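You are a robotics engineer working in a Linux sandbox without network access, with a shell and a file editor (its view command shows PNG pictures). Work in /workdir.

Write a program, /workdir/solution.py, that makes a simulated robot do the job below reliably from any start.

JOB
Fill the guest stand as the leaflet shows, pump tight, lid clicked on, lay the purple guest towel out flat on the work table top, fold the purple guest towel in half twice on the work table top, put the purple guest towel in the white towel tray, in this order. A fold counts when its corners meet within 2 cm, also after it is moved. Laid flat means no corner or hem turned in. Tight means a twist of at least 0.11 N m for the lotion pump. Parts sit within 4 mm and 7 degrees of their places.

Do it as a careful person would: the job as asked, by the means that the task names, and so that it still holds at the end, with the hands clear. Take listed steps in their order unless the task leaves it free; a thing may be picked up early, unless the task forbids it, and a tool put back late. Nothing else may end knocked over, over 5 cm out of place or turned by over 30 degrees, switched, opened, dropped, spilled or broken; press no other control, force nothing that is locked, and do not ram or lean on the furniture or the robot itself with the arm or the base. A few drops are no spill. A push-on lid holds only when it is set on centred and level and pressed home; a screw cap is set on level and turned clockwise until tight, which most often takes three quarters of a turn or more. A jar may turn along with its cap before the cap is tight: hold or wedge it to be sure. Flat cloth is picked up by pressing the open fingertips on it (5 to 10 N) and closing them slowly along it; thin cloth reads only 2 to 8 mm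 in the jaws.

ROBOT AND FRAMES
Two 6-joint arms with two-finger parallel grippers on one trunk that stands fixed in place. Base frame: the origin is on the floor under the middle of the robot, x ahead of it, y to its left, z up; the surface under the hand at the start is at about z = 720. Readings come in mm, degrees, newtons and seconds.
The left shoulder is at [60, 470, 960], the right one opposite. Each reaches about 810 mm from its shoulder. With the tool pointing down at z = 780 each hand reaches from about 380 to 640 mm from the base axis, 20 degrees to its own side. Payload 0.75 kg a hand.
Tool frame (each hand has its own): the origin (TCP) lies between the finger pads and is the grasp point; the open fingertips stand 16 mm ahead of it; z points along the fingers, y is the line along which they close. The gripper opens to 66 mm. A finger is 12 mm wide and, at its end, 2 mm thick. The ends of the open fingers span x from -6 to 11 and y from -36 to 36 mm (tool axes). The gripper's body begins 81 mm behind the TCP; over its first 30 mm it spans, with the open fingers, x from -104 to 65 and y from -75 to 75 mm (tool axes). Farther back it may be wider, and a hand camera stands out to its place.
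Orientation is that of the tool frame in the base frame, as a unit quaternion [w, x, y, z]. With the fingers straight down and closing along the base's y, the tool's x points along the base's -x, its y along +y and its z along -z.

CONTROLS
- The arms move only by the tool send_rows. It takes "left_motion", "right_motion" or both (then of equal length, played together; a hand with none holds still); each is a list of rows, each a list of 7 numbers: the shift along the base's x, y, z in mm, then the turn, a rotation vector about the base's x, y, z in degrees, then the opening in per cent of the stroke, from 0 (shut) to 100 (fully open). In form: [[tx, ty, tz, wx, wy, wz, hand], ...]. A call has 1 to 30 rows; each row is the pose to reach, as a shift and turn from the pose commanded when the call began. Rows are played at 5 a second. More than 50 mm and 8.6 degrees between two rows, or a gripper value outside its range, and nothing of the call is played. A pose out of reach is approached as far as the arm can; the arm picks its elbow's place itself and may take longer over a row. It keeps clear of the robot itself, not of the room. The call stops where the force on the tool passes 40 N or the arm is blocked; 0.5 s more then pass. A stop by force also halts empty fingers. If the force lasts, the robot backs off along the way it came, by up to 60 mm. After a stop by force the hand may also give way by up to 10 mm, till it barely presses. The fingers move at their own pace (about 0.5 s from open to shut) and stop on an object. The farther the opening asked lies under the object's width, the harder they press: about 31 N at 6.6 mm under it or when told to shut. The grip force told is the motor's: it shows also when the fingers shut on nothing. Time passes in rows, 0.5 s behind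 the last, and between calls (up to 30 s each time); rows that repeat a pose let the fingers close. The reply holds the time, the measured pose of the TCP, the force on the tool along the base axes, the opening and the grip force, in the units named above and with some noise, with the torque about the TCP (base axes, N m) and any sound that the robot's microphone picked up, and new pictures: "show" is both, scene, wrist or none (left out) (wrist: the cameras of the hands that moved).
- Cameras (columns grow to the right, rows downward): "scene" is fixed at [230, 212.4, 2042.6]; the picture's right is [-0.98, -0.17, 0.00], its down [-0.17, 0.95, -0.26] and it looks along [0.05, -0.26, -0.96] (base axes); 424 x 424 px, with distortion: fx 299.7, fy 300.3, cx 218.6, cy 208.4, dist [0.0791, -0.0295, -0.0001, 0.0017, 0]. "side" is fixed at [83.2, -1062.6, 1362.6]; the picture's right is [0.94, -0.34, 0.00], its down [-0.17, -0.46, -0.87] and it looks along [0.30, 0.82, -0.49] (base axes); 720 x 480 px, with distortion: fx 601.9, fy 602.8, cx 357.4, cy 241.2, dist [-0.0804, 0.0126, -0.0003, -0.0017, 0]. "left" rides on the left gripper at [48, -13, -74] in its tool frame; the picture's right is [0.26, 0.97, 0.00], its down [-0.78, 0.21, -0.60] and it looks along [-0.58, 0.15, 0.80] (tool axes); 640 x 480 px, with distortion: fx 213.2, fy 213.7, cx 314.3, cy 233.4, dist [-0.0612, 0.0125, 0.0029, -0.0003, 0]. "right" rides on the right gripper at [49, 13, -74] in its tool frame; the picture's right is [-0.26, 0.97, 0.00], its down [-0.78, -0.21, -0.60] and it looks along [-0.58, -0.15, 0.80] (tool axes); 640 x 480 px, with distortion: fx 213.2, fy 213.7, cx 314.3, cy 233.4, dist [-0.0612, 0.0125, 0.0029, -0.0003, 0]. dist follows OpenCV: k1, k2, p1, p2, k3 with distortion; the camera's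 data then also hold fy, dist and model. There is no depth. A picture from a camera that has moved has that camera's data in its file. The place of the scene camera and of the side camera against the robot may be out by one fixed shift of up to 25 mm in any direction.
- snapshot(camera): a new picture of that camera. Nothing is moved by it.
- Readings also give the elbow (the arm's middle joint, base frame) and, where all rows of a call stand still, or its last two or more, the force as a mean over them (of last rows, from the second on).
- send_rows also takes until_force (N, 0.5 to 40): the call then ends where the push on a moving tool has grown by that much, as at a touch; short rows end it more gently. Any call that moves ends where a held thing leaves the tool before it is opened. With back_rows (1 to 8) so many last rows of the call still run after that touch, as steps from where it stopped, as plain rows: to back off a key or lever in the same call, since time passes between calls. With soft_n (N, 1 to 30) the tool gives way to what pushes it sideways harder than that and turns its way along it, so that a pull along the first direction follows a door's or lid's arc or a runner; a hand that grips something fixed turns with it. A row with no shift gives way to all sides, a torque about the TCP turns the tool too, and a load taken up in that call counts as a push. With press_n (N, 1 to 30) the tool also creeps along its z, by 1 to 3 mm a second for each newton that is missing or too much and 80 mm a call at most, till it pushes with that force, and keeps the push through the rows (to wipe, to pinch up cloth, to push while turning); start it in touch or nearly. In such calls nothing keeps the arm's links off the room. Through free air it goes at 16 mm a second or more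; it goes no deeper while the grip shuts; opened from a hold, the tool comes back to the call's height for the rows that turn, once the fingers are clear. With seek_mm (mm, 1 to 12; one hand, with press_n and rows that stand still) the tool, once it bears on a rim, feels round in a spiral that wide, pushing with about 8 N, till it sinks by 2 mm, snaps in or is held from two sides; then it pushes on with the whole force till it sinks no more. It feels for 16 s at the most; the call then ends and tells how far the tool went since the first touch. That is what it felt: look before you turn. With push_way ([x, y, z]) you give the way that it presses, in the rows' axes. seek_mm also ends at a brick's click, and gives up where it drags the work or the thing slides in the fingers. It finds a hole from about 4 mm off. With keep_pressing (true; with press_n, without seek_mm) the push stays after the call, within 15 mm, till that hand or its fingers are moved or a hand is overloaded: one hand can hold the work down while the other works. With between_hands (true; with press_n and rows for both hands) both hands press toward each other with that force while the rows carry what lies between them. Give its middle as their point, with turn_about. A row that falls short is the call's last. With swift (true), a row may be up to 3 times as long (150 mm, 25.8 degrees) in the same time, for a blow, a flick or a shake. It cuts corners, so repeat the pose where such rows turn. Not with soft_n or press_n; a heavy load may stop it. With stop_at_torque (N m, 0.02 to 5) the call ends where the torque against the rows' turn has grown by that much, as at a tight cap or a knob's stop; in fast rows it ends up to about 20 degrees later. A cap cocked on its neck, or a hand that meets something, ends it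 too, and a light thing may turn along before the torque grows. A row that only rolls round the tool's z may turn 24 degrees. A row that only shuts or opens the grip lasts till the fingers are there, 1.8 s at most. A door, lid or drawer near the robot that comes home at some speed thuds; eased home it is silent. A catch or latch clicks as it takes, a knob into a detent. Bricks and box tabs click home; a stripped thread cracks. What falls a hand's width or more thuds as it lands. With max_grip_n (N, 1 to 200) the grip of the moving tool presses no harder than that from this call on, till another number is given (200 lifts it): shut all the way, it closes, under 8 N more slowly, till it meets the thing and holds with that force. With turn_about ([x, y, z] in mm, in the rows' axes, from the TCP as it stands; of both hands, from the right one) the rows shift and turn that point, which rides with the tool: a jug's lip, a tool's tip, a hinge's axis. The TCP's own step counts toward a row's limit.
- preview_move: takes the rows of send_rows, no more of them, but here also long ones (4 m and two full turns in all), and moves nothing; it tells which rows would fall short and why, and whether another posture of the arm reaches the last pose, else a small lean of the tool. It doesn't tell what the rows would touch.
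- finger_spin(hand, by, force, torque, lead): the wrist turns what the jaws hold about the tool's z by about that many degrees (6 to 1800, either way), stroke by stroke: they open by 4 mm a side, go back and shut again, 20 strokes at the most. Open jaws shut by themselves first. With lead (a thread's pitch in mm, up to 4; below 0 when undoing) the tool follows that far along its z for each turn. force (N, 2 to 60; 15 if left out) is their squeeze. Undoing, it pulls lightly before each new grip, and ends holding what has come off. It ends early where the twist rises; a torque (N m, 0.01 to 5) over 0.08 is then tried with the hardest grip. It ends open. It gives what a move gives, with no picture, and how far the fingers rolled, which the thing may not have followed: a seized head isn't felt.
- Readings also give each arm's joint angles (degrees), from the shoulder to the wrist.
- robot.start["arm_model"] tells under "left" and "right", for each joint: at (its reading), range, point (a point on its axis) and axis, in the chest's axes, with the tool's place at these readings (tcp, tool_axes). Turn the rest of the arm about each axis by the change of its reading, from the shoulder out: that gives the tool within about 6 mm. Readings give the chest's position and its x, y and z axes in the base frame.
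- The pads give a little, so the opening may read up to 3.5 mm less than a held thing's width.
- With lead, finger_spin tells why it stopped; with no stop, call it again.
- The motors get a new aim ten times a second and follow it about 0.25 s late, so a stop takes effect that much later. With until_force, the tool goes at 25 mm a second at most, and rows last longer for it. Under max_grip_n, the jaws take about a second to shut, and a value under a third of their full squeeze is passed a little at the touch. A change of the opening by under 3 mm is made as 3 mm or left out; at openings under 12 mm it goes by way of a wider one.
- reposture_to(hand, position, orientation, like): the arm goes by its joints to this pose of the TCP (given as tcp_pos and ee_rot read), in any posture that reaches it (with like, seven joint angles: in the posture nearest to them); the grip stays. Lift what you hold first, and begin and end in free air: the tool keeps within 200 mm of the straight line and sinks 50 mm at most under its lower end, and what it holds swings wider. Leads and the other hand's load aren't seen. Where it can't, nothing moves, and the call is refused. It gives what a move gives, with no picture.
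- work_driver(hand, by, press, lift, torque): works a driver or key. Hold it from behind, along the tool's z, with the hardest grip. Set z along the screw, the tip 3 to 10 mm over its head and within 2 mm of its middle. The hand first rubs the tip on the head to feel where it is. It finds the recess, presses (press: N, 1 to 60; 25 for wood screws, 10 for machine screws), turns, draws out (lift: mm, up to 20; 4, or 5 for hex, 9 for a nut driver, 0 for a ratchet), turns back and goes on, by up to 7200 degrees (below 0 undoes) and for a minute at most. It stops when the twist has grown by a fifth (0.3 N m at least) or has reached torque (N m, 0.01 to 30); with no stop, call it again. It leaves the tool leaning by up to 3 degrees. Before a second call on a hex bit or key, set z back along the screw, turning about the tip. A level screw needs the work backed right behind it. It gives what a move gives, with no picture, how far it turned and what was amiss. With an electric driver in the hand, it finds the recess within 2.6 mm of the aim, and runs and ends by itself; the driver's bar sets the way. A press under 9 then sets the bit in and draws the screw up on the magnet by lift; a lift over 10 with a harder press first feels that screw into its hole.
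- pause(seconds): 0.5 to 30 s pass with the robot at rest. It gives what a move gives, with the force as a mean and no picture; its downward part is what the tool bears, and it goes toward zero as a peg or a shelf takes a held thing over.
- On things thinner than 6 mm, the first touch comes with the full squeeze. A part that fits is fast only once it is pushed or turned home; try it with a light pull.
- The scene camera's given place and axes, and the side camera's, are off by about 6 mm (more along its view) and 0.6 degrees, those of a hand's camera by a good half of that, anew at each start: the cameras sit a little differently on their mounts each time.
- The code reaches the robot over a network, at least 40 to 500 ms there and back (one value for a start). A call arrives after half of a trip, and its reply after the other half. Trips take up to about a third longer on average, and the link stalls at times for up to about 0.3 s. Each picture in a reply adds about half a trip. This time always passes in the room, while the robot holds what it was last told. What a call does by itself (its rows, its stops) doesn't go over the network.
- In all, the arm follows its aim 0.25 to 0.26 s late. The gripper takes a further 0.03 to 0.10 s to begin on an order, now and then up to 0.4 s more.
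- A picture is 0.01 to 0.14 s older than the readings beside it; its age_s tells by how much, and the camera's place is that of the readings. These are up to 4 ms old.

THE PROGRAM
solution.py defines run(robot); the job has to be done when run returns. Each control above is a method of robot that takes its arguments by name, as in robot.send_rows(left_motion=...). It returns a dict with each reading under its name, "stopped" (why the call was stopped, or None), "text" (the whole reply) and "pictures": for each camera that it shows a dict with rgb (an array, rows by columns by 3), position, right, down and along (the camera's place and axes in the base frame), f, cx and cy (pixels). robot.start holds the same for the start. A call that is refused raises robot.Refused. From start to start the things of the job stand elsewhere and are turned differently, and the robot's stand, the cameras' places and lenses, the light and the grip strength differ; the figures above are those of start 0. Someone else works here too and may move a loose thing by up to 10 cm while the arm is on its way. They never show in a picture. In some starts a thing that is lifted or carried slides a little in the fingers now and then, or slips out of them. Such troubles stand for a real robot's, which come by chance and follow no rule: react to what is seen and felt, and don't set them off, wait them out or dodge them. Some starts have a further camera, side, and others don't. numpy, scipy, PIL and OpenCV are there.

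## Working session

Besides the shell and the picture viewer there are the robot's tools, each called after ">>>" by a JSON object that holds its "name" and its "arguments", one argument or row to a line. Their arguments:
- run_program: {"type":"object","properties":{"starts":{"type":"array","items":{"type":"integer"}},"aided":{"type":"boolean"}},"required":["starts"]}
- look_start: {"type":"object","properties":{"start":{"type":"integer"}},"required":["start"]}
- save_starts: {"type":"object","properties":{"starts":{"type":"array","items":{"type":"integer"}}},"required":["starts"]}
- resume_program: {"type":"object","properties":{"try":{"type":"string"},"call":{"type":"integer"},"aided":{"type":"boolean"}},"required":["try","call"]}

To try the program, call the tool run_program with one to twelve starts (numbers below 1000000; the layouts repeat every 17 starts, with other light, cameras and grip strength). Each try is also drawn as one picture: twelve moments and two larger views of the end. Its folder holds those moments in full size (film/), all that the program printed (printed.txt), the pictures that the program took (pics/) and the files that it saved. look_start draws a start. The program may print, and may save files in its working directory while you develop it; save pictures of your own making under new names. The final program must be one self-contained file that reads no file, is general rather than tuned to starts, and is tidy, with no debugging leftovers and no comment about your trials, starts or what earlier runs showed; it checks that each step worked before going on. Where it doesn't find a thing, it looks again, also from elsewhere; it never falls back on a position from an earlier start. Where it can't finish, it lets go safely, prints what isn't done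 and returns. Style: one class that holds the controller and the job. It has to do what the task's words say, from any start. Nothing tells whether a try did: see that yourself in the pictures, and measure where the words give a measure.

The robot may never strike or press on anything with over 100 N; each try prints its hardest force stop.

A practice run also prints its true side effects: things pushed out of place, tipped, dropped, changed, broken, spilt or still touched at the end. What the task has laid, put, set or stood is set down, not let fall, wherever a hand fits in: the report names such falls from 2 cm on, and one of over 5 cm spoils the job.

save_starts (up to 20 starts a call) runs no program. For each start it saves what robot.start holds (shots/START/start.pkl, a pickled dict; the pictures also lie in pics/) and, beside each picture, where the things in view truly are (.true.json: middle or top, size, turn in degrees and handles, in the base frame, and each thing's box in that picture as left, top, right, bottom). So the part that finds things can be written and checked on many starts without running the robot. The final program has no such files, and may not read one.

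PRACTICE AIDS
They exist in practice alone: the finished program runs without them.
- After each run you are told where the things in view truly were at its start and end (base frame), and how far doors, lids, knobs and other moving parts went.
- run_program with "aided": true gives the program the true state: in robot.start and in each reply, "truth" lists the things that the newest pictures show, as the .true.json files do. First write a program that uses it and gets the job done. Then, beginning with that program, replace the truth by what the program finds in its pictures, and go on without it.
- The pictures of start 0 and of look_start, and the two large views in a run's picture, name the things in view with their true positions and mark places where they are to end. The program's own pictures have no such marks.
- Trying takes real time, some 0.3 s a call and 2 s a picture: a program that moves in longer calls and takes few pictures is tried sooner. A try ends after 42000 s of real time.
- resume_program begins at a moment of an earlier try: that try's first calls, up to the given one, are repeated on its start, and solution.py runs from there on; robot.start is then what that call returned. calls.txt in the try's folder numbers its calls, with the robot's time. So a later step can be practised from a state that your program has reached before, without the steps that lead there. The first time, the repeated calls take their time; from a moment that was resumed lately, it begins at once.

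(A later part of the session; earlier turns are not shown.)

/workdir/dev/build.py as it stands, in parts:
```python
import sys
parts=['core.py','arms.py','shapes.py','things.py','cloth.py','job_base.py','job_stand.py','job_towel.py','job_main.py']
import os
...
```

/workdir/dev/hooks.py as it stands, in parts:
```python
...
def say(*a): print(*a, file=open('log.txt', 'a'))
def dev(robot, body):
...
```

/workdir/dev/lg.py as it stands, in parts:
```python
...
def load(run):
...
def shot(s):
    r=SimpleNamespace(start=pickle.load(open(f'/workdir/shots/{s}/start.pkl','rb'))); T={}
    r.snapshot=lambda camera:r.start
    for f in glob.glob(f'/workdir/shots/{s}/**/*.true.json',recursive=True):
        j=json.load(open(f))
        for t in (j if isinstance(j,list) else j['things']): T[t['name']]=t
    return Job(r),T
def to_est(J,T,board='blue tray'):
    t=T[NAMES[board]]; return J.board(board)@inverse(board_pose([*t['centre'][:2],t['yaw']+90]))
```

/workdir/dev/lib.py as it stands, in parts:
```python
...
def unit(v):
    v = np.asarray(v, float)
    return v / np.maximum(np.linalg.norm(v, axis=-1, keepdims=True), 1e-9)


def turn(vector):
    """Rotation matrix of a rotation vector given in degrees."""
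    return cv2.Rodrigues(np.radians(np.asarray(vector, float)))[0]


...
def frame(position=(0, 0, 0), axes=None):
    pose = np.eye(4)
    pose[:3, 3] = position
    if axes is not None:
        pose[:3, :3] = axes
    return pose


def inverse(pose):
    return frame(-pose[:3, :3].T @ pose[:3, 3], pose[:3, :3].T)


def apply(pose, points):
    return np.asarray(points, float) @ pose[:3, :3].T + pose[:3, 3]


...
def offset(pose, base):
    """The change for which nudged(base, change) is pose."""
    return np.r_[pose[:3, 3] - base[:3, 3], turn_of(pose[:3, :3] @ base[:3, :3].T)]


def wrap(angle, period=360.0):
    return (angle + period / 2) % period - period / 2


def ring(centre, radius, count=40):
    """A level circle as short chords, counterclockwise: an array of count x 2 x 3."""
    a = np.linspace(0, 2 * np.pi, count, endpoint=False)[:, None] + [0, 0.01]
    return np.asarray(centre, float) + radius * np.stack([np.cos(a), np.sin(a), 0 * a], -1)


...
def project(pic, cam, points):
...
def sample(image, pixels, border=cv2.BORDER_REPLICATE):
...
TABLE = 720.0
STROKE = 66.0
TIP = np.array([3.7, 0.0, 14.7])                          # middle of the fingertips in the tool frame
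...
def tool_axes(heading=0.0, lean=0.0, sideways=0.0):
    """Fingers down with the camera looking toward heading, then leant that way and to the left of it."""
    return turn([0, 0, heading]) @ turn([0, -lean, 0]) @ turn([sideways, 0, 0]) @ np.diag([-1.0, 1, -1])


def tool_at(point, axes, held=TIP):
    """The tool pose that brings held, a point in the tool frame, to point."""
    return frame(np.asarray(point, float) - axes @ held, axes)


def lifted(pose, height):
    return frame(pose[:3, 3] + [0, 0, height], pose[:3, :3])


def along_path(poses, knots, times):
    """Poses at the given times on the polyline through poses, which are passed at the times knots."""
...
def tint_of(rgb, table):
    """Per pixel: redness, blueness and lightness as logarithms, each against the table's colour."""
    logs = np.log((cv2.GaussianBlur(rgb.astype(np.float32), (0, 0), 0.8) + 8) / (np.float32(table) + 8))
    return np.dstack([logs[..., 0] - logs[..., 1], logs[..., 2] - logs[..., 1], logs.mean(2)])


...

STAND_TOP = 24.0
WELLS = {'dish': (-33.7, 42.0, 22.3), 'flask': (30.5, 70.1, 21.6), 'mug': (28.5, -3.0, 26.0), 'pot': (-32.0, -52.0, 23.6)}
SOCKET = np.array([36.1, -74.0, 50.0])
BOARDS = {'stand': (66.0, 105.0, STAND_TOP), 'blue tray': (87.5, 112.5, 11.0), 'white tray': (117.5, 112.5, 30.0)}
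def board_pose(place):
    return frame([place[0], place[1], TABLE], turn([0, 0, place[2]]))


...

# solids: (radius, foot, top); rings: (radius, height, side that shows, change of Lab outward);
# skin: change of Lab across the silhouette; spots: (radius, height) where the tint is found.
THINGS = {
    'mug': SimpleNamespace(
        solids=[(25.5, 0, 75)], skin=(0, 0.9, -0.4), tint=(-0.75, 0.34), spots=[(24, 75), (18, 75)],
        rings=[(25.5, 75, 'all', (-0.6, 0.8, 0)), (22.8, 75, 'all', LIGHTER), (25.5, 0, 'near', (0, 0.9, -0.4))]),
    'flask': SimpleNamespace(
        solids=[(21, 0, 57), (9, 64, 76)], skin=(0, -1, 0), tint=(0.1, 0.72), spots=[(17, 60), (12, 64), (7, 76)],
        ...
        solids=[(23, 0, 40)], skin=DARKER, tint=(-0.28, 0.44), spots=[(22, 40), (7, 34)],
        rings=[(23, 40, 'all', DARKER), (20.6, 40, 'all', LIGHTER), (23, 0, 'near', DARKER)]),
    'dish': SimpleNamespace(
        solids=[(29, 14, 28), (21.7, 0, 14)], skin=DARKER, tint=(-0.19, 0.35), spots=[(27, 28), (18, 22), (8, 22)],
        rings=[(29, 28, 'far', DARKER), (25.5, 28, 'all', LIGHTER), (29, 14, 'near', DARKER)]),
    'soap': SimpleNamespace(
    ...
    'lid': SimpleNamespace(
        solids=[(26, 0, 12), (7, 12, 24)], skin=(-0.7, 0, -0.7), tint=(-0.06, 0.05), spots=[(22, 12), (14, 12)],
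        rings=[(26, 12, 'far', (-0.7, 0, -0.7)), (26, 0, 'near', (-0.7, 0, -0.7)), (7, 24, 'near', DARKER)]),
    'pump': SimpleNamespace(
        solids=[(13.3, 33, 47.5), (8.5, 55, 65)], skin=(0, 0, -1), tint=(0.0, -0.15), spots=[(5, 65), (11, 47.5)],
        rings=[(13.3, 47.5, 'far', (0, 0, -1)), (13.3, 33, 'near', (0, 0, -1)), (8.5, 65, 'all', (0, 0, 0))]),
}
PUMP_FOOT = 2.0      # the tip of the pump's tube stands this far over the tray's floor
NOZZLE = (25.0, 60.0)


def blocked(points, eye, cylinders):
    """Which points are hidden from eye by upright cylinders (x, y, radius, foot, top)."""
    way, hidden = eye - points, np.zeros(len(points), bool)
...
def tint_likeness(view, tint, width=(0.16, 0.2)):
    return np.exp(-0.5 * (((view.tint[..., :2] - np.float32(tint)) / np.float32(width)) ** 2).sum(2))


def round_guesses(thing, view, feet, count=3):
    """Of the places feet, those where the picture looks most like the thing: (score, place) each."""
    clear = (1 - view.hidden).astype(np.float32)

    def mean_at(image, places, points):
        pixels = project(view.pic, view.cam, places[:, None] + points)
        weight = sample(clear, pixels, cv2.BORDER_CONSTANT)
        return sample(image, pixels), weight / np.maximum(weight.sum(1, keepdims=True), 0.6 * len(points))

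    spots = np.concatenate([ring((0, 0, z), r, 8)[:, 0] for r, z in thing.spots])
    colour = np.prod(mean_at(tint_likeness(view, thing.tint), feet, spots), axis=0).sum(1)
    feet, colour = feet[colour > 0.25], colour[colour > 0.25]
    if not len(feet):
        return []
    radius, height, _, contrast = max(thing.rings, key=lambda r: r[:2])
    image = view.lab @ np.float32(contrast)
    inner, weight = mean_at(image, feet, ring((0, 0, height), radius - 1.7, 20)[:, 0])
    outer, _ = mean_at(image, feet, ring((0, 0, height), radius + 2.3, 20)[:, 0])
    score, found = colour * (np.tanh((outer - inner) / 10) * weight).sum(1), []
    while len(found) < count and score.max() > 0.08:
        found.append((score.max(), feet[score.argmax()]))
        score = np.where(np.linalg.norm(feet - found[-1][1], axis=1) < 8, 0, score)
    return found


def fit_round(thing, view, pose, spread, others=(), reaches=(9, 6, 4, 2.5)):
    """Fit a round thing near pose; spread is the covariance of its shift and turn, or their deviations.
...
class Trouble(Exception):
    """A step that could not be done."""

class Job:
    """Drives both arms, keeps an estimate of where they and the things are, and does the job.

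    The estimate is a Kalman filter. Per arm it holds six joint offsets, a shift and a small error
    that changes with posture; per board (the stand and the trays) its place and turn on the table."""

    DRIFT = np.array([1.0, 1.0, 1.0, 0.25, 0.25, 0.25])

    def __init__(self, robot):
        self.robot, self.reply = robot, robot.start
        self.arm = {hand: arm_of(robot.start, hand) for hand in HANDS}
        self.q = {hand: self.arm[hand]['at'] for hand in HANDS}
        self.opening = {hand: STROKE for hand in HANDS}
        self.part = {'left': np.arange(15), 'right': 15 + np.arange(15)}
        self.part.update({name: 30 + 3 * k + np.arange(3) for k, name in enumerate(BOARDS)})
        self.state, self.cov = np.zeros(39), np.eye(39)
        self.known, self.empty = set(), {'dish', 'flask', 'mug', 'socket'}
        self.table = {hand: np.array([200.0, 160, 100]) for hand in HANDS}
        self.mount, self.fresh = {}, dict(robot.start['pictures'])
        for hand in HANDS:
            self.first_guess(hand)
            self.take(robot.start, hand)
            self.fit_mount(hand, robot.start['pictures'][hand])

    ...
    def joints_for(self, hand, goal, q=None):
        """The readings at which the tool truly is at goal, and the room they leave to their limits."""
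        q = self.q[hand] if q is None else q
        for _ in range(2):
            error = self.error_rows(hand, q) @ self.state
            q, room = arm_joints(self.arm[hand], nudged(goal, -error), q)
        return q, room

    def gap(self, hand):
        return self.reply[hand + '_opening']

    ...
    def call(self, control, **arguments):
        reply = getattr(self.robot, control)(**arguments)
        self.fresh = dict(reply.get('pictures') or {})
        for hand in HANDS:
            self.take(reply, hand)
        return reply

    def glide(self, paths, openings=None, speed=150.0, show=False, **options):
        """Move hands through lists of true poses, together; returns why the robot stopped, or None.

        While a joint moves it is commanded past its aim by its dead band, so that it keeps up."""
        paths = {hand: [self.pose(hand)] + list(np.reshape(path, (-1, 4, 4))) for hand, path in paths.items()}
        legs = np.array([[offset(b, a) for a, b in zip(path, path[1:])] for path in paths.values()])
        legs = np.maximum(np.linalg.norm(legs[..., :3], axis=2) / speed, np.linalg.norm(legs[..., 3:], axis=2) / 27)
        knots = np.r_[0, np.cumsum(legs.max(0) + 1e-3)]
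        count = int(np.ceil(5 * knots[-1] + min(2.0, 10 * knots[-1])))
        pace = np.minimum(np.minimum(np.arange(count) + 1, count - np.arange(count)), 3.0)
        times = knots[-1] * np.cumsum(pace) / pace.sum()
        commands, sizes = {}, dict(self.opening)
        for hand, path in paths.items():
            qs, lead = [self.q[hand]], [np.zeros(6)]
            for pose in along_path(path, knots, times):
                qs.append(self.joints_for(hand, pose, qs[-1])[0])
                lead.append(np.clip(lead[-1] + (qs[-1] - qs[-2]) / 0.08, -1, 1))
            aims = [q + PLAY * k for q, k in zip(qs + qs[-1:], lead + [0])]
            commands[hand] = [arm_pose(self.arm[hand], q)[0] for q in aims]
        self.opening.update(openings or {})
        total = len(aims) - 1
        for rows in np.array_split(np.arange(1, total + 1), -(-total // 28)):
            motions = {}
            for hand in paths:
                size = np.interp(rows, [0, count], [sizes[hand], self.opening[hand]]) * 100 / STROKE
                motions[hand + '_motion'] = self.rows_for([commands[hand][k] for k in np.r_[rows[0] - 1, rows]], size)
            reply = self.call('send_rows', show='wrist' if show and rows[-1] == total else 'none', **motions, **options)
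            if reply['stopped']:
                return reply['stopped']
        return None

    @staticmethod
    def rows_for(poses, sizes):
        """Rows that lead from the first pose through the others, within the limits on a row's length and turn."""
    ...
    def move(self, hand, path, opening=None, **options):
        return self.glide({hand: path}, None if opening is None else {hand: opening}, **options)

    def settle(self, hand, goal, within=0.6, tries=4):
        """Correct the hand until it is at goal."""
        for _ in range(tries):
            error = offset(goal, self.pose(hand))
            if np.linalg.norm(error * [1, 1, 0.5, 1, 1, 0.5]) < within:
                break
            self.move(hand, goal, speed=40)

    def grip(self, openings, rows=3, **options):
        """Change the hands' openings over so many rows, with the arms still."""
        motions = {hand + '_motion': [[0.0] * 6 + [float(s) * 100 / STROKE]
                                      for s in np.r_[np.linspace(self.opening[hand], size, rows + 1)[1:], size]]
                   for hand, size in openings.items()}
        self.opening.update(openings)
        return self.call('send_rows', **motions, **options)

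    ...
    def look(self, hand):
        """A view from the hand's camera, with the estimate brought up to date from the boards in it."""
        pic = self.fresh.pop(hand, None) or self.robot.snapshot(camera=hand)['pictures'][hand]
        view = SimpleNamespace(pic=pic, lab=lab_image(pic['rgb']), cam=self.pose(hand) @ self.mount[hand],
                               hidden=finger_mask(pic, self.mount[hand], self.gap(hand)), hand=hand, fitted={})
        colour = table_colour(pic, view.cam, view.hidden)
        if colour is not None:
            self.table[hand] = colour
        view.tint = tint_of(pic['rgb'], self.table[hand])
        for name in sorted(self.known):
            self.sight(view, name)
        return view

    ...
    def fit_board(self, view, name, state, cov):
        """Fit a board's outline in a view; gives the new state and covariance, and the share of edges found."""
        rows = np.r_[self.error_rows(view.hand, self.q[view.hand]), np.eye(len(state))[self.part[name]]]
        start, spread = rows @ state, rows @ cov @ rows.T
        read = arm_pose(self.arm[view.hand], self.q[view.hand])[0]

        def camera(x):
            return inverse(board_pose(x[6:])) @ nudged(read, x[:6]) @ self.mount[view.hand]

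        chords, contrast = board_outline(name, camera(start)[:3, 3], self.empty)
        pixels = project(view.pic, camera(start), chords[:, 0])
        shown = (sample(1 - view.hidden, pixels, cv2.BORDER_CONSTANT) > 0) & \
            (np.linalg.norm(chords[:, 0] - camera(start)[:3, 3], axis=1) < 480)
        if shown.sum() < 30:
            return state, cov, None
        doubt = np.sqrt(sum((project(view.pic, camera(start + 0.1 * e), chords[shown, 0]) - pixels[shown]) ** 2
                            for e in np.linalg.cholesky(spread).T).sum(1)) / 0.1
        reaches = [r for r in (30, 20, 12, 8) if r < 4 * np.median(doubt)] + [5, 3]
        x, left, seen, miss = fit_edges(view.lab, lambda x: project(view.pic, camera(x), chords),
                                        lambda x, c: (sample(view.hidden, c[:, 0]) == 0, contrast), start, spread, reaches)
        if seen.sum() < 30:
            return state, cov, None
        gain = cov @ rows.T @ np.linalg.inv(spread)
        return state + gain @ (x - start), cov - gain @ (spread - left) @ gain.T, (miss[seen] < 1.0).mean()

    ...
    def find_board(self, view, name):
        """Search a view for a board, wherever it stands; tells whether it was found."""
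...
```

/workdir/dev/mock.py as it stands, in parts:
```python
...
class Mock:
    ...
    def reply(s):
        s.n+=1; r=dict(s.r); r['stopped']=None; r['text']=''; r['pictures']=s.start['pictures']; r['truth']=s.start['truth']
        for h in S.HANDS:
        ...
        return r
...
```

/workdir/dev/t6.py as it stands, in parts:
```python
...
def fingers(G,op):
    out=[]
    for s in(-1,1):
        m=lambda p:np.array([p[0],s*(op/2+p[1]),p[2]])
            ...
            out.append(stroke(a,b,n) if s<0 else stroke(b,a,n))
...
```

```bash
cd /workdir/dev; python3 - <<'E'
s=open('things.py').read()
s=s.replace("rings=[(25.5, 75, 'all', (-0.6, 0.8, 0)), (22.8, 75","rings=[(25.9, 75, 'all', (-0.6, 0.8, 0)), (22.6, 75").replace("(20.6, 40, 'all'","(19.9, 40, 'all'").replace("(7, 12, 24)","(6.5, 12, 24)").replace("(7, 24, 'near'","(6.5, 24, 'near'").replace("(13.3, 33, 'near'","(12.6, 33, 'near'").replace("(29, 14, 'near'","(28.7, 14, 'near'")
for n,g in (('mug','(51.0, 52.0)'),('flask','(42.0, 40.0)'),('pot','(46.0, 21.0)'),('dish','(58.0, 15.0)'),('soap','(43.0, 10.0)'),('lid','(13.0, 13.5)'),('pump','(26.6, 35.0)')):
    s=s.replace("'%s': SimpleNamespace(\n"%n,"'%s': SimpleNamespace(\n        grip=%s, "%(n,g)).replace(",         solids",", solids")
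s=s.replace("# solids: (radius","# grip: (width, height of the fingertips); solids: (radius")
s+='''

# ---------------------------------------------------------------- room for the hand

def hand_boxes(hand, opening):
    """Boxes, as lowest and highest corners in the tool frame, that hold the fingers, the body and the cameras."""
    side = 1 if hand == 'right' else -1
    boxes = [((-32, -76, -112), (32, 76, -68)), ((-106, -25, -140), (0, 25, -79)), ((-40, -40, -220), (40, 40, -112)),
             ((20, 13 * side - 27, -125), (70, 13 * side + 27, -58))]
    for back, front, inner, outer, low, high in ((-6, 11, 0, 4.5, 8, 16), (-9, 12, 0, 8.5, 0, 8), (-14, 16, 1.5, 17, -20, 0),
                                                 (-23, 22, 3.5, 27, -45, -20), (-27, 27, 6, 29, -70, -45)):
        boxes += [((back, opening / 2 + inner, low), (front, opening / 2 + outer, high)),
                  ((back, -opening / 2 - outer, low), (front, -opening / 2 - inner, high))]
    return np.array(boxes, float)


def surface_of(cylinders):
    """Points on upright cylinders (x, y, radius, foot, top)."""
    rings = [ring((x, y, z), radius, 16)[:, 0] for x, y, radius, foot, top in cylinders
             for z in np.linspace(foot, top, int(2 + (top - foot) / 12))]
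    return np.concatenate(rings + [ring((x, y, top), radius / 2, 6)[:, 0] for x, y, radius, _, top in cylinders])


def room_between(boxes, pose, points):
    """The least distance from the points, and from the table, to boxes that are given in the frame pose."""
    local = apply(inverse(pose), points)[:, None]
    beyond = np.maximum(boxes[:, 0] - local, local - boxes[:, 1])
    distance = np.linalg.norm(beyond.clip(0), axis=2) + beyond.max(2).clip(None, 0)
    lowest = (boxes[:4] * pose[2, :3]).min(1).sum(1).min() + pose[2, 3]
    return min(distance.min(), lowest - TABLE)
'''
open('things.py','w').write(s)
s=open('job_base.py').read()
s=s.replace("def glide(self, paths, openings=None, speed=150.0, show=False, **options):","def glide(self, paths, openings=None, speed=150.0, show=False, touch=False, **options):")
s=s.replace("""so that it keeps up.\"\"\"""","""so that it keeps up.
        With touch the path may end inside something, which the soft arm then presses on.\"\"\"""")
s=s.replace("commands, sizes = {}, dict(self.opening)","commands, ends, sizes = {}, {}, dict(self.opening)")
s=s.replace("""            commands[hand] = [arm_pose""","""            aims[0], ends[hand] = aims[0] + self.held_back.pop(hand, 0), qs[-1]
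            commands[hand] = [arm_pose""")
s=s.replace("""                return reply['stopped']
        return None
""","""                return reply['stopped']
        if touch:
            self.held_back.update({hand: ends[hand] - self.q[hand] for hand in paths})
        return None
""")
s=s.replace("""        self.mount, self.fresh""","""        self.held_back, self.stands, self.load, self.in_hand = {}, {}, None, None
        self.mount, self.fresh""")
s=s.replace("""        view.tint = tint_of(pic['rgb'], self.table[hand])
""","""        view.tint = tint_of(pic['rgb'], self.table[hand])
        view.covered = view.hidden | self.load_mask(view)
""")
s=s.replace("shown = (sample(1 - view.hidden, pixels, cv2.BORDER_CONSTANT) > 0) & \\\n            (np.linalg.norm(chords[:, 0] - camera(start)[:3, 3], axis=1) < 480)",
"""free = ~blocked(apply(board_pose(start[6:]), chords[:, 0]), view.cam[:3, 3], self.cylinders()) & \\
            (np.linalg.norm(chords[:, 0] - camera(start)[:3, 3], axis=1) < 480)
        shown = free & (sample(1 - view.covered, pixels, cv2.BORDER_CONSTANT) > 0)""")
s=s.replace("lambda x, c: (sample(view.hidden, c[:, 0]) == 0, contrast), start, spread, reaches)","lambda x, c: (free & (sample(view.covered, c[:, 0]) == 0), contrast),\n                                        start, spread, reaches)")
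open('job_base.py','w').write(s)
E
cat > job_stand.py <<'E'

    # ------------------------------------------------------------ where the things are

    def where(self, name):
        """The middle of a thing's foot."""
        board, point = self.stands[name]
        return apply(self.board(board), point)

    def note(self, name, point):
        board = 'stand' if self.over('stand', point) else 'blue tray'
        self.stands[name] = board, apply(inverse(self.board(board)), point)

    def over(self, board, points, margin=0.0):
        return (np.abs(apply(inverse(self.board(board)), points)[..., :2]) < np.add(BOARDS[board][:2], margin)).all(-1)

    def ground(self, points):
        """The height of what a thing would stand on at these points."""
        return TABLE + np.where(self.over('stand', points), STAND_TOP, np.where(self.over('blue tray', points), TRAY_FLOOR, 0))

    def cylinders(self, skip=()):
        """All that stands about, as upright cylinders (x, y, radius, foot, top)."""
        out = []
        for name in self.stands:
            if name not in skip and name != self.load:
                x, y, z = self.where(name)
                solids = THINGS[name].solids if name in THINGS else FIXTURES[name]
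                out += [(x, y, radius, z + foot, z + top) for radius, foot, top in solids]
        return out

    def load_mask(self, view):
        """Where the thing in the hand hides the room."""
        mask = np.zeros_like(view.hidden)
        if self.load in THINGS and view.hand == 'right':
            for radius, foot, top in THINGS[self.load].solids:
                points = apply(self.in_hand, surface_of([(0, 0, radius + 1.5, foot, top)]))
                pixels = project(view.pic, self.mount['right'], points)
                cv2.fillConvexPoly(mask, cv2.convexHull(np.round(pixels).astype(np.int32)), 1)
        return mask

    def check(self, name, view, foot=None):
        """Fit a standing thing near foot, or near where it was; gives its foot and how well it fits."""
        foot = self.where(name) if foot is None else foot
        pose, _, share = fit_round(THINGS[name], view, frame(foot), [4, 4, 0.6, 0.2, 0.2, 0.1], self.cylinders([name]))
        return pose[:3, 3], share * (tint_share(THINGS[name], view, pose) > 0.3)

    def search(self, name, view, middle, span):
        """Search a view for a standing thing within span of middle; tells whether it was found."""
        steps = np.arange(-span, span, 3.0)
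        feet = np.stack(np.meshgrid(middle[0] + steps, middle[1] + steps, TABLE), -1).reshape(-1, 3)
        feet[:, 2] = self.ground(feet) + PUMP_FOOT * (name == 'pump')
        for x, y, radius, _, _ in self.cylinders([name, 'holder']):
            feet = feet[np.hypot(feet[:, 0] - x, feet[:, 1] - y) > radius + THINGS[name].solids[0][0] - 6]
        if name == 'pump':
            feet = feet[self.over('blue tray', feet, -10)]
        fits = [(score, *self.check(name, view, foot)) for score, foot in round_guesses(THINGS[name], view, feet, 5)]
        _, foot, share = max(fits, key=lambda fit: fit[2] + 0.5 * fit[0], default=(0, None, 0))
        if share > 0.45:
            self.note(name, foot)
        return share > 0.45

    def look_down(self, hand, point, height=270.0, heading=0.0):
        """Take a view from over point."""
        for lean, back in ((-10, 0), (0, 30), (10, 70), (25, 130), (35, 200)):
            spot = np.r_[point[:2], TABLE + height] - back * turn([0, 0, heading])[:, 0]
            goal = tool_at(spot, tool_axes(heading, lean), self.mount[hand][:3, 3])
            if self.room_in_joints(hand, goal) > 2 and goal[0, 3] > PEDESTAL[0] + 20:
                break
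        self.travel(hand, goal, STROKE, show=True)
        return self.look(hand)

    def views_of(self, hand, point):
        """Views of a place, from one side after another."""
        for x, y, height, heading in ((0, 0, 270, 0), (-20, -40, 290, 30), (-20, 50, 290, -30), (50, 0, 340, 0), (0, 0, 230, 60)):
            yield self.look_down(hand, np.add(point[:2], [x, y]), height, heading)

    def locate_board(self, hand, name, point):
        self.known.discard(name)
        if not any(self.find_board(view, name) for view in self.views_of(hand, point)):
            raise Trouble(f'the {name} was not found')

    def locate(self, name, point, span=130):
        self.stands.pop(name, None)
        if not any(self.search(name, view, point, span) for view in self.views_of('right', point)):
            raise Trouble(f'the {name} was not found')

    def survey(self):
        """Find the tray, the stand and all that is to go onto it."""
        view = self.look('right')
        for name, ahead in (('blue tray', 0), ('stand', 150)):
            if not self.find_board(view, name):
                self.locate_board('right', name, self.pose('right')[:2, 3] + [ahead, 0])
        self.note('socket', apply(self.board('stand'), SOCKET * [1, 1, 0]))
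        for board, names in (('stand', ['lid']), ('blue tray', ['mug', 'flask', 'soap', 'dish', 'pot', 'pump'])):
            view = self.look_down('right', self.board(board)[:3, 3])
            for name in [name for name in names if not self.search(name, view, self.board(board)[:3, 3], 130)]:
                self.locate(name, self.board(board)[:3, 3], 220)
        self.note('holder', self.where('pump') - [0, 0, PUMP_FOOT])

    # ------------------------------------------------------------ keeping clear

    def room_in_joints(self, hand, goal):
        """How far, in degrees, the joints stay from their limits with the tool at goal; negative if out of reach."""
        out = goal[:2, 3] - 200 * goal[:2, 2] - self.arm[hand]['points'][0][:2]
        bearing, heading = np.degrees(np.arctan2(out[1], out[0])), np.degrees(np.arctan2(-goal[0, 1], goal[1, 1]))
        return self.joints_for(hand, goal, np.array([-bearing, 25, 80, 0, 70, wrap(heading - bearing)]))[1]

    def obstacles(self, skip=()):
        points = [[(PEDESTAL[0] - back, y, z) for y in range(-650, 650, 20)
                   for back, z in ((0, PEDESTAL[1]), (0, PEDESTAL[1] - 25), (25, PEDESTAL[1]), (50, PEDESTAL[1]))]]
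        if self.cylinders(skip):
            points.append(surface_of(self.cylinders(skip)))
        if 'stand' in self.known:
            points.append(apply(self.board('stand'), [(x, y, STAND_TOP) for x in range(-66, 67, 22) for y in range(-105, 106, 21)]))
        return np.concatenate(points)

    def room(self, hand, pose, opening, points, with_load=False):
        """The least distance of the hand, and of its load if asked, from the points."""
        points = points[np.linalg.norm(points - pose[:3, 3], axis=1) < 240]
        if not len(points):
            return 100.0
        room = room_between(hand_boxes(hand, opening), pose, points)
        if with_load and hand == 'right' and self.load:
            local = apply(inverse(pose @ self.in_hand), points)
            radius, length = BULK[self.load]
            beyond = np.c_[np.hypot(local[:, 0], local[:, 1]) - radius, -local[:, 2], local[:, 2] - length]
            room = min(room, np.linalg.norm(beyond.clip(0), axis=1).min())
        return room

    def travel(self, hand, goal, opening=None, **options):
        """Go up, across and down to goal, no higher than is needed to clear everything."""
        start, points = self.pose(hand), self.obstacles()
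        size = max(self.gap(hand), opening or 0)
        steps = int(2 + np.abs(offset(goal, start) / [15, 15, 1e3, 10, 10, 10]).max())
        for height in np.arange(min(start[2, 3], goal[2, 3]), 1100, 8.0):
            tops = [lifted(pose, max(0, height - pose[2, 3])) for pose in (start, goal)]
            way = self.way_round(hand, *tops)
            poses = along_path(way, np.linspace(0, 1, len(way)), np.linspace(0, 1, steps + 1))
            if min(self.room(hand, pose, size, points, True) for pose in poses) > 9:
                break
        stopped = self.move(hand, way + [goal], opening, **options)
        if stopped:
            self.move(hand, lifted(self.pose(hand), 40))
            raise Trouble(f'the {hand} arm was stopped: {stopped}')

    def way_round(self, hand, start, goal):
        """Poses from start to goal that turn the hand the way round which its wrist allows."""
        ends = []
        for pose in (start, goal):
            out = pose[:2, 3] - 200 * pose[:2, 2] - self.arm[hand]['points'][0][:2]
            bearing = np.degrees(np.arctan2(out[1], out[0]))
            ends.append(bearing + wrap(np.degrees(np.arctan2(-pose[0, 1], pose[1, 1])) - bearing))
        unturned = frame(goal[:3, 3], turn([0, 0, ends[0] - ends[1]]) @ goal[:3, :3])
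        shares = np.linspace(0, 1, 2 + int(abs(ends[1] - ends[0]) / 45))
        return [frame(pose[:3, 3], turn([0, 0, share * (ends[1] - ends[0])]) @ pose[:3, :3])
                for pose, share in zip(along_path([start, unturned], [0, 1], shares), shares)]

    def roomiest(self, poses, opening, skip, rise=60.0):
        """Of (cost, pose) pairs for the right hand, the reachable pose with most room, at and above it."""
        points = self.obstacles(skip)
        rooms = [min(self.room('right', lifted(pose, up), opening, points) for up in (0, 15, 30)) for _, pose in poses]
        for k in np.argsort([cost - min(room, 14) for room, (cost, _) in zip(rooms, poses)]):
            if rooms[k] > 0 and all(self.room_in_joints('right', lifted(poses[k][1], up)) > 3 for up in (-5, rise)):
                return poses[k][1]
        raise Trouble('there is no room for the hand')

    # ------------------------------------------------------------ picking up and setting down

    def lean_for(self, point):
        """How far the tool has to lean outward to reach point with ease."""
        return next((lean for lean in (0, 8, 16, 24) if self.room_in_joints('right', tool_at(point, tool_axes(10, lean))) > 7), 30)

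    def pick(self, name, goal, headings=range(-120, 121, 15)):
        """Take a standing thing between the fingers and lift it a little, held so that it can be set down at goal."""
        thing = THINGS[name]
        (width, height), top = thing.grip, max(solid[2] for solid in thing.solids)
        opening = min(STROKE, max(width + 16, 36))
        for _ in range(5):
            foot = self.where(name)
            lean = max(self.lean_for(point + [0, 0, height]) for point in (foot, goal))
            grasp = self.roomiest([(abs(heading) / 30, tool_at(foot + [0, 0, height], tool_axes(heading, lean), PAD))
                                   for heading in headings], opening, [name, 'holder'])
            self.travel('right', lifted(grasp, top - height + 30), opening, show=True)
            for rise in (top - height + 8, 0):
                seen, share = self.check(name, self.look('right'))
                if share < 0.4 or np.linalg.norm(seen - foot) > 8:
                    break
                self.note(name, seen)
                grasp = tool_at(np.r_[seen[:2], foot[2] + height], grasp[:3, :3], PAD)
                if rise:
                    self.move('right', lifted(grasp, rise), speed=60, show=True)
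            else:
                self.settle('right', lifted(grasp, top - height + 8), 1.5)
                if not self.move('right', grasp, speed=40, until_force=12) and self.close_on(name, grasp):
                    return
                self.grip({'right': opening})
            self.move('right', lifted(self.pose('right'), top - height + 10))
            self.locate(name, foot)
        raise Trouble(f'the {name} could not be picked up')

    def close_on(self, name, grasp):
        width = THINGS[name].grip[0]
        self.settle('right', grasp, 1.5, 2)
        self.grip({'right': max(0.0, width - 12)}, 5)
        if abs(self.gap('right') + 1.5 - width) > 4:
            return False
        self.in_hand = inverse(self.pose('right')) @ frame(self.where(name))
        self.in_hand[1, 3] *= 0.3
        self.load = name
        return True

    def see_load(self, view):
        """Measure how the load lies in the fingers; tells whether it was seen there."""
        tool, (width, height) = self.pose('right'), THINGS[self.load].grip
        if self.gap('right') < width - 6:
            return False
        pose, axes = tool @ self.in_hand, tool[:3, :3]
        lever = np.eye(6)
        lever[:3, 3:] = np.radians(np.cross(np.eye(3), -height * pose[:3, 2])).T
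        mix = lever @ np.kron(np.eye(2), axes) * [2.5, 0.8, 2.5, 1.0, 3.0, 0.2]
        pose, _, share = fit_round(THINGS[self.load], view, pose, mix @ mix.T)
        if share > 0.35:
            self.in_hand = inverse(tool) @ pose
        return share > 0.35

    def holding(self, foot, heading):
        """The tool pose in which the load stands upright with its foot at foot."""
        axes = tool_axes(heading)
        up = axes @ self.in_hand[:3, 2]
        tilt = np.cross(up, [0, 0, 1])
        return tool_at(foot, turn(unit(tilt) * np.degrees(np.arccos(min(1.0, up[2])))) @ axes, self.in_hand[:3, 3])

    def load_foot(self):
        return (self.pose('right') @ self.in_hand)[:3, 3]

    def bring(self, target, rise, skip=(), headings=range(-120, 121, 15), within=0.7):
        """Carry the load until its foot hovers by rise over target(), by sight; gives the hand's heading."""
        opening = min(STROKE, self.gap('right') + 14)
        poses = [(abs(heading) / 30, self.holding(target(), heading)) for heading in headings]
        best = self.roomiest(poses, opening, skip, rise + 30)
        heading = next(heading for heading, (_, pose) in zip(headings, poses) if pose is best)
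        self.travel('right', lifted(best, rise + 12), speed=100, show=True)
        for _ in range(7):
            if not self.see_load(self.look('right')):
                raise Slipped(self.load)
            goal = self.holding(target() + [0, 0, rise], heading)
            miss = self.load_foot() - target() - [0, 0, rise]
            if np.hypot(*miss[:2]) < within and abs(miss[2]) < 2.5 and np.abs(offset(goal, self.pose('right'))[3:]).max() < 1:
                break
            self.move('right', goal, speed=40, show=True)
        return heading

    def lower(self, foot, heading, beyond=0.0):
        """Lower the load toward foot; gives how far above it the load has stayed."""
        self.move('right', self.holding(foot - [0, 0, beyond], heading), speed=25, touch=True)
        return self.load_foot()[2] - foot[2]

    def feel(self, force, radius):
        """Let the load feel for its seat in a spiral, and press it in."""
        self.move('right', self.pose('right'))
        return self.call('send_rows', right_motion=[[0.0] * 6 + [self.opening['right'] * 100 / STROKE]] * 8,
                         press_n=force, seek_mm=radius, push_way=[0, 0, -1])

    def let_go(self):
        """Open the fingers and draw the hand up clear of the load."""
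        name, top = self.load, BULK[self.load][1]
        self.move('right', self.pose('right'))
        self.note(name, self.load_foot())
        self.load = None
        self.grip({'right': min(STROKE, self.gap('right') + 14)}, 4)
        tips = apply(self.pose('right'), TIP)[2]
        self.move('right', lifted(self.pose('right'), self.where(name)[2] + top + 15 - tips), speed=70, show=True)

    def well(self, name):
        return apply(self.board('stand'), [*WELLS[name][:2], STAND_TOP - WELL_DEPTH])

    def seat(self, name):
        """Stand a thing in its well."""
        self.pick(name, self.well(name))
        heading = self.bring(lambda: self.well(name), WELL_DEPTH + 5)
        say('hover', name, self.load_foot() - self.well(name), heading)
        left = self.lower(self.well(name) + [0, 0, WELL_DEPTH - 6], heading)
        say('first', left, self.load_foot() - self.well(name), self.reply['right_force'])
        if left > 3.5:
            say(self.feel(10, 4)['text'][:300])
            say('felt', self.load_foot() - self.well(name))
        foot = np.r_[self.load_foot()[:2], self.well(name)[2]]
        say('left', self.lower(foot, heading, 5), self.reply['right_force'])
        self.empty.discard(name)
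        self.let_go()
        say('check', self.check(name, self.look('right'), self.well(name)), self.well(name))
E
python3 - <<'E'
s=open('/workdir/dev/things.py').read()
s=s.replace("NOZZLE = (25.0, 60.0)\n","""NOZZLE = (25.0, 60.0)
FIXTURES = {'socket': [(9.5, 24, 50)], 'holder': [(9, 0, 45)], 'brush': [(7, 0, 125), (14, 125, 155)]}
BULK = {name: (max(s[0] for s in thing.solids), max(s[2] for s in thing.solids)) for name, thing in THINGS.items()}
BULK.update(pump=(14, 65), brush=(10, 155))
""")
s=s.replace("def round_guesses(",'''def tint_share(thing, view, pose):
    """How well the tint at the spots of a thing at pose agrees with its own."""
    spots = apply(pose, np.concatenate([ring((0, 0, z), r, 12)[:, 0] for r, z in thing.spots]))
    pixels = project(view.pic, view.cam, spots)
    shown = sample(1 - view.hidden, pixels, cv2.BORDER_CONSTANT) > 0
    return sample(tint_likeness(view, thing.tint), pixels)[shown].sum() / max(shown.sum(), 6)


def round_guesses(''')
open('/workdir/dev/things.py','w').write(s)
s=open('/workdir/dev/shapes.py').read()
s=s.replace("STAND_TOP = 24.0\n","STAND_TOP, WELL_DEPTH, TRAY_FLOOR = 24.0, 12.0, 5.0\n"); open('/workdir/dev/shapes.py','w').write(s)
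s=open('/workdir/dev/arms.py').read()
s=s.replace("PLAY =","PAD = np.array([2.0, 0.0, 14.7])                          # where a round thing's axis passes between them\nPEDESTAL = (170.0, 835.0)                                 # front and top of the robot's own stand\nPLAY =",1); open('/workdir/dev/arms.py','w').write(s)
s=open('/workdir/dev/job_base.py').read()
s=s.replace('''class Job:''','''class Slipped(Trouble):
    """The load is no longer in the fingers."""


class Job:''',1); open('/workdir/dev/job_base.py','w').write(s)
E
cat >> hooks.py <<'E'
NAMES = {'mug': 'tooth mug', 'flask': 'lotion flask', 'pot': 'cotton wool pot', 'dish': 'round soap dish', 'soap': 'round rose soap', 'pump': 'lotion pump', 'lid': 'wooden pot lid', 'brush': 'guest toothbrush', 'towel': 'purple guest towel', 'stand': 'guest stand'}
def rel(L, n):
    t, s = L.truth[NAMES[n]], L.truth['guest stand']; p = apply(inverse(board_pose([*s['centre'][:2], s['yaw'] + 90])), [*t['centre'][:2], t['foot_top_z'][0]])
    say('TRUE', n, p, 'tilt', t['tilt'], 'yaw', t['yaw'], 't', L.log[-1]['reply'].get('time'))
E
cat > e3.py <<'E'
def body(J, L):
    J.survey(); say({k: (v[0], v[1].round(1)) for k, v in J.stands.items()})
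    for n in ('mug', 'flask', 'dish'):
        J.seat(n); rel(L, n)
def run(robot): dev(robot, body)
E
python3 build.py e3.py; python3 mock.py; cat /tmp/mock/log.txt | head; cat > t22.py <<'E'
from lg import *
import lib; lib.say=print
for s in range(17):
    J,T=shot(s); v=J.look('right'); J.find_board(v,'blue tray'); 
    if not J.find_board(v,'stand'): continue
    A=to_est(J,T); out=[]
    for n in ['mug','flask','soap','dish','pot','pump','lid']:
        ok=J.search(n,v,J.board('stand' if n=='lid' else 'blue tray')[:3,3],130)
        out.append(n+(' %.1f/%.2f'%(np.linalg.norm((J.where(n)-apply(A,T[NAMES[n]]['centre']))[:2]),J.check(n,v)[1]) if ok else ' ---'))
    print(s,*out)
E
python3 t22.py
```

```text
CRASH Trouble('the lid was not found')
calls 6
Traceback (most recent call last):
  File "/workdir/solution.py", line 1058, in dev
    try: body(J, L)
         ~~~~^^^^^^
  File "/workdir/solution.py", line 1069, in body
    J.survey(); say({k: (v[0], v[1].round(1)) for k, v in J.stands.items()})
    ~~~~~~~~^^
  File "/workdir/solution.py", line 838, in survey
    self.locate(name, self.board(board)[:3, 3], 220)
    ~~~~~~~~~~~^^^^^^^^^^^^^^^^^^^^^^^^^^^^^^^^^^^^^
  File "/workdir/solution.py", line 826, in locate
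    raise Trouble(f'the {name} was not found')
solution.Trouble: the lid was not found


Traceback (most recent call last):
  File "/workdir/solution.py", line 1058, in dev
    try: body(J, L)
         ~~~~^^^^^^
  File "/workdir/solution.py", line 1069, in body
    J.survey(); say({k: (v[0], v[1].round(1)) for k, v in J.stands.items()})
    ~~~~~~~~^^
  File "/workdir/solution.py", line 838, in survey
    self.locate(name, self.board(board)[:3, 3], 220)
    ~~~~~~~~~~~^^^^^^^^^^^^^^^^^^^^^^^^^^^^^^^^^^^^^
0 mug 2.2/0.88 flask 1.0/0.60 soap 1.0/1.00 dish 1.2/0.94 pot 1.0/0.92 pump 5.2/0.75 lid 0.7/0.73
1 mug 0.7/0.87 flask 0.9/0.52 soap 0.3/1.00 dish 0.4/0.83 pot 0.3/0.96 pump 3.7/0.74 lid 0.5/0.71
2 mug 0.4/0.86 flask 0.5/0.66 soap 0.2/0.74 dish 0.5/0.83 pot 0.1/0.97 pump 5.2/0.74 lid 0.6/0.62
3 mug 0.3/1.00 flask 1.1/0.67 soap 0.8/0.64 dish 0.7/0.92 pot 0.5/0.96 pump 4.5/0.88 lid 0.8/0.78
4 mug 0.3/0.90 flask 1.6/0.74 soap 1.1/1.00 dish 0.9/0.96 pot 0.8/0.97 pump 5.0/0.83 lid 0.6/0.74
5 mug 0.7/0.89 flask 1.2/0.63 soap 0.8/1.00 dish 0.7/0.99 pot 0.4/0.96 pump 4.0/0.85 lid 0.8/0.67
6 mug 0.2/0.86 flask 0.9/0.58 soap 0.8/0.65 dish 1.1/0.76 pot 0.1/0.97 pump 4.6/0.77 lid 0.4/0.67
9 mug 0.7/0.99 flask 1.8/0.51 soap 0.1/0.62 dish 0.3/0.85 pot 0.2/0.92 pump 4.8/0.86 lid 0.4/0.79
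10 mug 0.7/0.85 flask 0.2/0.61 soap 0.6/0.86 dish 0.5/0.76 pot 0.5/0.97 pump 3.9/0.65 lid 0.7/0.67
11 mug 1.0/0.90 flask 1.3/0.48 soap 0.6/0.83 dish 0.8/0.81 pot 0.9/1.00 pump 3.5/0.63 lid 0.6/0.71
13 mug 0.9/0.87 flask 1.0/0.66 soap 0.5/1.00 dish 0.9/0.94 pot 0.6/0.94 pump 4.2/0.80 lid 0.7/0.65
15 mug 0.6/0.88 flask 1.6/0.49 soap 1.2/1.00 dish 1.8/0.79 pot 0.7/0.97 pump 5.0/0.72 lid 0.6/0.66
16 mug 0.8/0.90 flask 0.7/0.73 soap 0.2/0.64 dish 1.0/0.87 pot 0.7/0.95 pump 4.6/0.74 lid 0.9/0.68
```

>>> {"name": "run_program", "arguments": {
  "starts": [0,3],
  "aided": true
}}

```text
start 0: the program ran to its end; ended at 92 s after 46 calls; force stops 0; side effects: none; picture: runs/010_start0/film.png
truly, at the start (base frame, mm): guest stand middle [510.0, -390.0, 745.0], turned -90.0 degrees; round soap dish middle [369.0, -325.0, 739.0], turned -94.0 degrees; round rose soap middle [304.0, -321.0, 736.0], turned -94.0 degrees; tooth mug middle [365.0, -398.0, 763.0], turned -94.0 degrees; guest toothbrush middle [263.0, -408.0, 736.0], turned -4.0 degrees; lotion flask middle [301.0, -378.0, 763.0], turned -94.0 degrees; cotton wool pot middle [302.0, -439.0, 745.0], turned -94.0 degrees; lotion pump middle [351.0, -479.0, 759.0], turned -94.0 degrees; wooden pot lid middle [478.0, -442.0, 756.0], turned -90.0 degrees; purple guest towel middle [426.0, -70.0, 739.0], its own corners [[344.0, 19.0, 724.0], [419.0, -93.0, 723.0], [344.0, -180.0, 723.0], [556.0, -42.0, 723.0]], 30% lying open; work table top top [600.0, -38.0, 720.0], turned -90.0 degrees; guest towel tray top [456.0, 278.0, 725.0], turned -85.0 degrees; toiletries tray middle [317.0, -397.0, 745.0], turned -94.0 degrees; white towel tray middle [456.0, 278.0, 735.0], turned -85.0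 degrees
truly, at the end (base frame, mm): guest stand middle [510.0, -390.0, 745.0], turned -90.0 degrees; round soap dish middle [475.0, -348.0, 744.0], turned -110.0 degrees; round rose soap middle [304.0, -321.0, 736.0], turned -94.0 degrees; tooth mug middle [539.0, -393.0, 768.0], turned -95.0 degrees; guest toothbrush middle [263.0, -408.0, 736.0], turned -4.0 degrees; lotion flask middle [541.0, -319.0, 768.0], turned -79.0 degrees; cotton wool pot middle [302.0, -439.0, 745.0], turned -94.0 degrees; lotion pump middle [351.0, -479.0, 759.0], turned -94.0 degrees; wooden pot lid middle [478.0, -442.0, 756.0], turned -90.0 degrees; purple guest towel middle [426.0, -70.0, 739.0], its own corners [[344.0, 19.0, 724.0], [419.0, -93.0, 723.0], [344.0, -180.0, 723.0], [556.0, -42.0, 723.0]], 30% lying open; work table top top [600.0, -38.0, 720.0], turned -90.0 degrees; guest towel tray top [456.0, 278.0, 725.0], turned -85.0 degrees; toiletries tray middle [317.0, -397.0, 745.0], turned -94.0 degrees; guest stand leaflet middle [872.0, -249.0, 853.0], turned -94.0 degrees; white towel tray middle [456.0, 278.0, 735.0], turned -85.0 degrees

start 3: the program ran to its end; ended at 124 s after 52 calls; force stops 0; side effects: none; picture: runs/010_start3/film.png
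truly, at the start (base frame, mm): guest stand middle [510.0, -340.0, 745.0], turned -90.0 degrees; round soap dish middle [367.0, -277.0, 739.0], turned -89.0 degrees; round rose soap middle [302.0, -278.0, 736.0], turned -89.0 degrees; tooth mug middle [369.0, -350.0, 763.0], turned -89.0 degrees; guest toothbrush middle [268.0, -369.0, 736.0], turned 1.0 degrees; lotion flask middle [304.0, -335.0, 763.0], turned -89.0 degrees; cotton wool pot middle [310.0, -396.0, 745.0], turned -89.0 degrees; lotion pump middle [362.0, -432.0, 759.0], turned -89.0 degrees; wooden pot lid middle [478.0, -392.0, 756.0], turned -90.0 degrees; purple guest towel middle [426.0, -20.0, 739.0], its own corners [[344.0, 69.0, 724.0], [419.0, -43.0, 723.0], [344.0, -130.0, 723.0], [556.0, 8.0, 723.0]], 30% lying open; work table top top [600.0, 12.0, 720.0], turned -90.0 degrees; guest towel tray top [449.0, 334.0, 725.0], turned -99.0 degrees; toiletries tray middle [321.0, -353.0, 745.0], turned -89.0 degrees; white towel tray middle [449.0, 334.0, 735.0], turned -99.0 degrees
truly, at the end (base frame, mm): guest stand middle [510.0, -340.0, 745.0], turned -90.0 degrees; round soap dish middle [480.0, -299.0, 752.0], turned -100.0 degrees; round rose soap middle [302.0, -278.0, 736.0], turned -89.0 degrees; tooth mug middle [538.0, -342.0, 768.0], turned -88.0 degrees; guest toothbrush middle [268.0, -369.0, 736.0], turned 1.0 degrees; lotion flask middle [539.0, -270.0, 768.0], turned -105.0 degrees; cotton wool pot middle [310.0, -396.0, 745.0], turned -89.0 degrees; lotion pump middle [362.0, -432.0, 759.0], turned -89.0 degrees; wooden pot lid middle [479.0, -392.0, 756.0], turned -90.0 degrees; purple guest towel middle [426.0, -20.0, 739.0], its own corners [[344.0, 69.0, 724.0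], [419.0, -43.0, 723.0], [344.0, -130.0, 723.0], [556.0, 8.0, 723.0]], 30% lying open; work table top top [600.0, 12.0, 720.0], turned -90.0 degrees; guest towel tray top [449.0, 334.0, 725.0], turned -99.0 degrees; toiletries tray middle [321.0, -353.0, 745.0], turned -89.0 degrees; guest stand leaflet middle [865.0, -203.0, 853.0], turned -96.0 degrees; white towel tray middle [449.0, 334.0, 735.0], turned -99.0 degrees
```

```bash
cd /workdir/runs; for d in 010*; do echo $d; sed 's/np.float64//g;s/array//g' $d/log.txt | cut -c1-330; done
```

```text
010_start0
{'socket': ('stand', ([ 36.1, -74. ,   0. ])), 'lid': ('stand', ([-32.2, -52.3,  24.1])), 'mug': ('blue tray', ([47.8,  1.6,  5.3])), 'soap': ('blue tray', ([-18.1,  74.8,   5. ])), 'dish': ('blue tray', ([46.9, 74.7,  5. ])), 'pot': ('blue tray', ([-12.1, -43.1,   4.7])), 'flask': ('blue tray', ([-17.4,  18.1,   4.9])), 'pump':
hover mug [ 0.4 -0.2 16.3] 0
first 0.0539962748449625 [-0.3 -0.3  6.1] [-5.4, -0.9, -0.5]
left -0.7985784569787029 [-5.3, -0.2, 3.7]
check (([ 524.5, -406.9,  731.7]), (0.6456692913385826)) [ 524.7 -406.8  732. ]
TRUE mug [29. -3. 10.] tilt 0 yaw -95.0 t 38.9
hover flask [-0.6 -0.1 16.8] 60
first -1.1473864696965848 [-0.6  0.5  4.9] [-5.8, -2.0, -1.1]
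left 0.8022054202622257 [-2.1, -1.0, 8.6]
check (([ 535.1, -335.3,  731.9]), (0.5584415584415584)) [ 535.  -335.1  732. ]
TRUE flask [31. 71. 10.] tilt 0 yaw -79.0 t 64.5
hover dish [-0.1 -0.2 16.2] -15
first 0.950005701320606 [-0.3 -0.2  7. ] [-1.7, -0.1, -1.2]
left -1.925955794912511 [0.1, -0.4, 4.9]
check (([ 466.9, -355.2,  731.1]), (0.875)) [ 468.1 -355.2  732. ]
TRUE dish [-35.  42.  10.] tilt 0 yaw -110.0 t 92.1
010_start3
{'socket': ('stand', ([ 36.1, -74. ,   0. ])), 'lid': ('stand', ([-31.6, -51.8,  24. ])), 'mug': ('blue tray', ([48.1,  1.8,  5.3])), 'flask': ('blue tray', ([-17.6,  17.7,   5.1])), 'soap': ('blue tray', ([-18. ,  74.6,   4.9])), 'dish': ('blue tray', ([47.1, 74.6,  5. ])), 'pot': ('blue tray', ([-12.1, -43.2,   4.7])), 'pump':
hover mug [-1.9  0.1 15.7] 0
first 6.5791974416566745 [ 2.3  1.3 12.6] [-1.2, 0.2, 0.3]
time: 45.4
left_tcp_pos: [286.9, -13.0, 934.6]
left_ee_rot: [-0.004, 0.003, 1.0, 0.008]
left_force: [1.5, -3.5, 1.4]
left_mean force: [2.77, -6.22, 1.81]
left_wrist_torque: [0.13, -0.05, 0.01]
left_opening: 66.1
left_finger_force: 0.0
left_joint angles: [64.8, 39.8, 0.0, 53.7, 0.0, 87.5, 64.5]
left_
felt [ 4.8  1.  -3.8]
left -3.365702517382033 [-0.4, 0.3, 1.5]
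check (([ 537.8, -345.8,  731.6]), (0.9105691056910569)) [ 538.1 -346.4  732. ]
TRUE mug [29. -2. 10.] tilt 0 yaw -88.0 t 51.7
hover flask [ 0.   0.4 16.1] -60
first 0.26610688668506555 [-0.9 -0.9  6.3] [-0.2, -0.2, -1.7]
left 0.4307176288508572 [-4.2, -2.1, 3.8]
check (([ 539.5, -273.1,  731.9]), (0.6329113924050633)) [ 540.2 -272.8  732. ]
TRUE flask [29. 70. 10.] tilt 0 yaw -105.0 t 80.2
hover dish [-0.2 -0.2 16.1] -15
first 5.465471399957323 [ 0.9  0.5 11.5] [0.3, 0.1, -0.5]
time: 117.1
left_tcp_pos: [287.0, -12.9, 934.5]
left_ee_rot: [-0.004, 0.003, 1.0, 0.008]
left_force: [1.6, -3.4, 1.1]
left_mean force: [1.49, -3.42, 1.12]
left_wrist_torque: [0.15, -0.01, 0.01]
left_opening: 66.1
left_finger_force: 0.1
left_joint angles: [64.8, 39.8, 0.0, 53.7, 0.0, 87.5, 64.5]
left
felt [ 2.4 -0.9  6.1]
left 1.9355599586543804 [-7.1, -2.9, 14.0]
check (([ 477. , -301.6,  732.1]), (0.35135135135135137)) [ 476.2 -300.8  732. ]
TRUE dish [-30.  41.   7.] tilt 20 yaw -100.0 t 124.3
```

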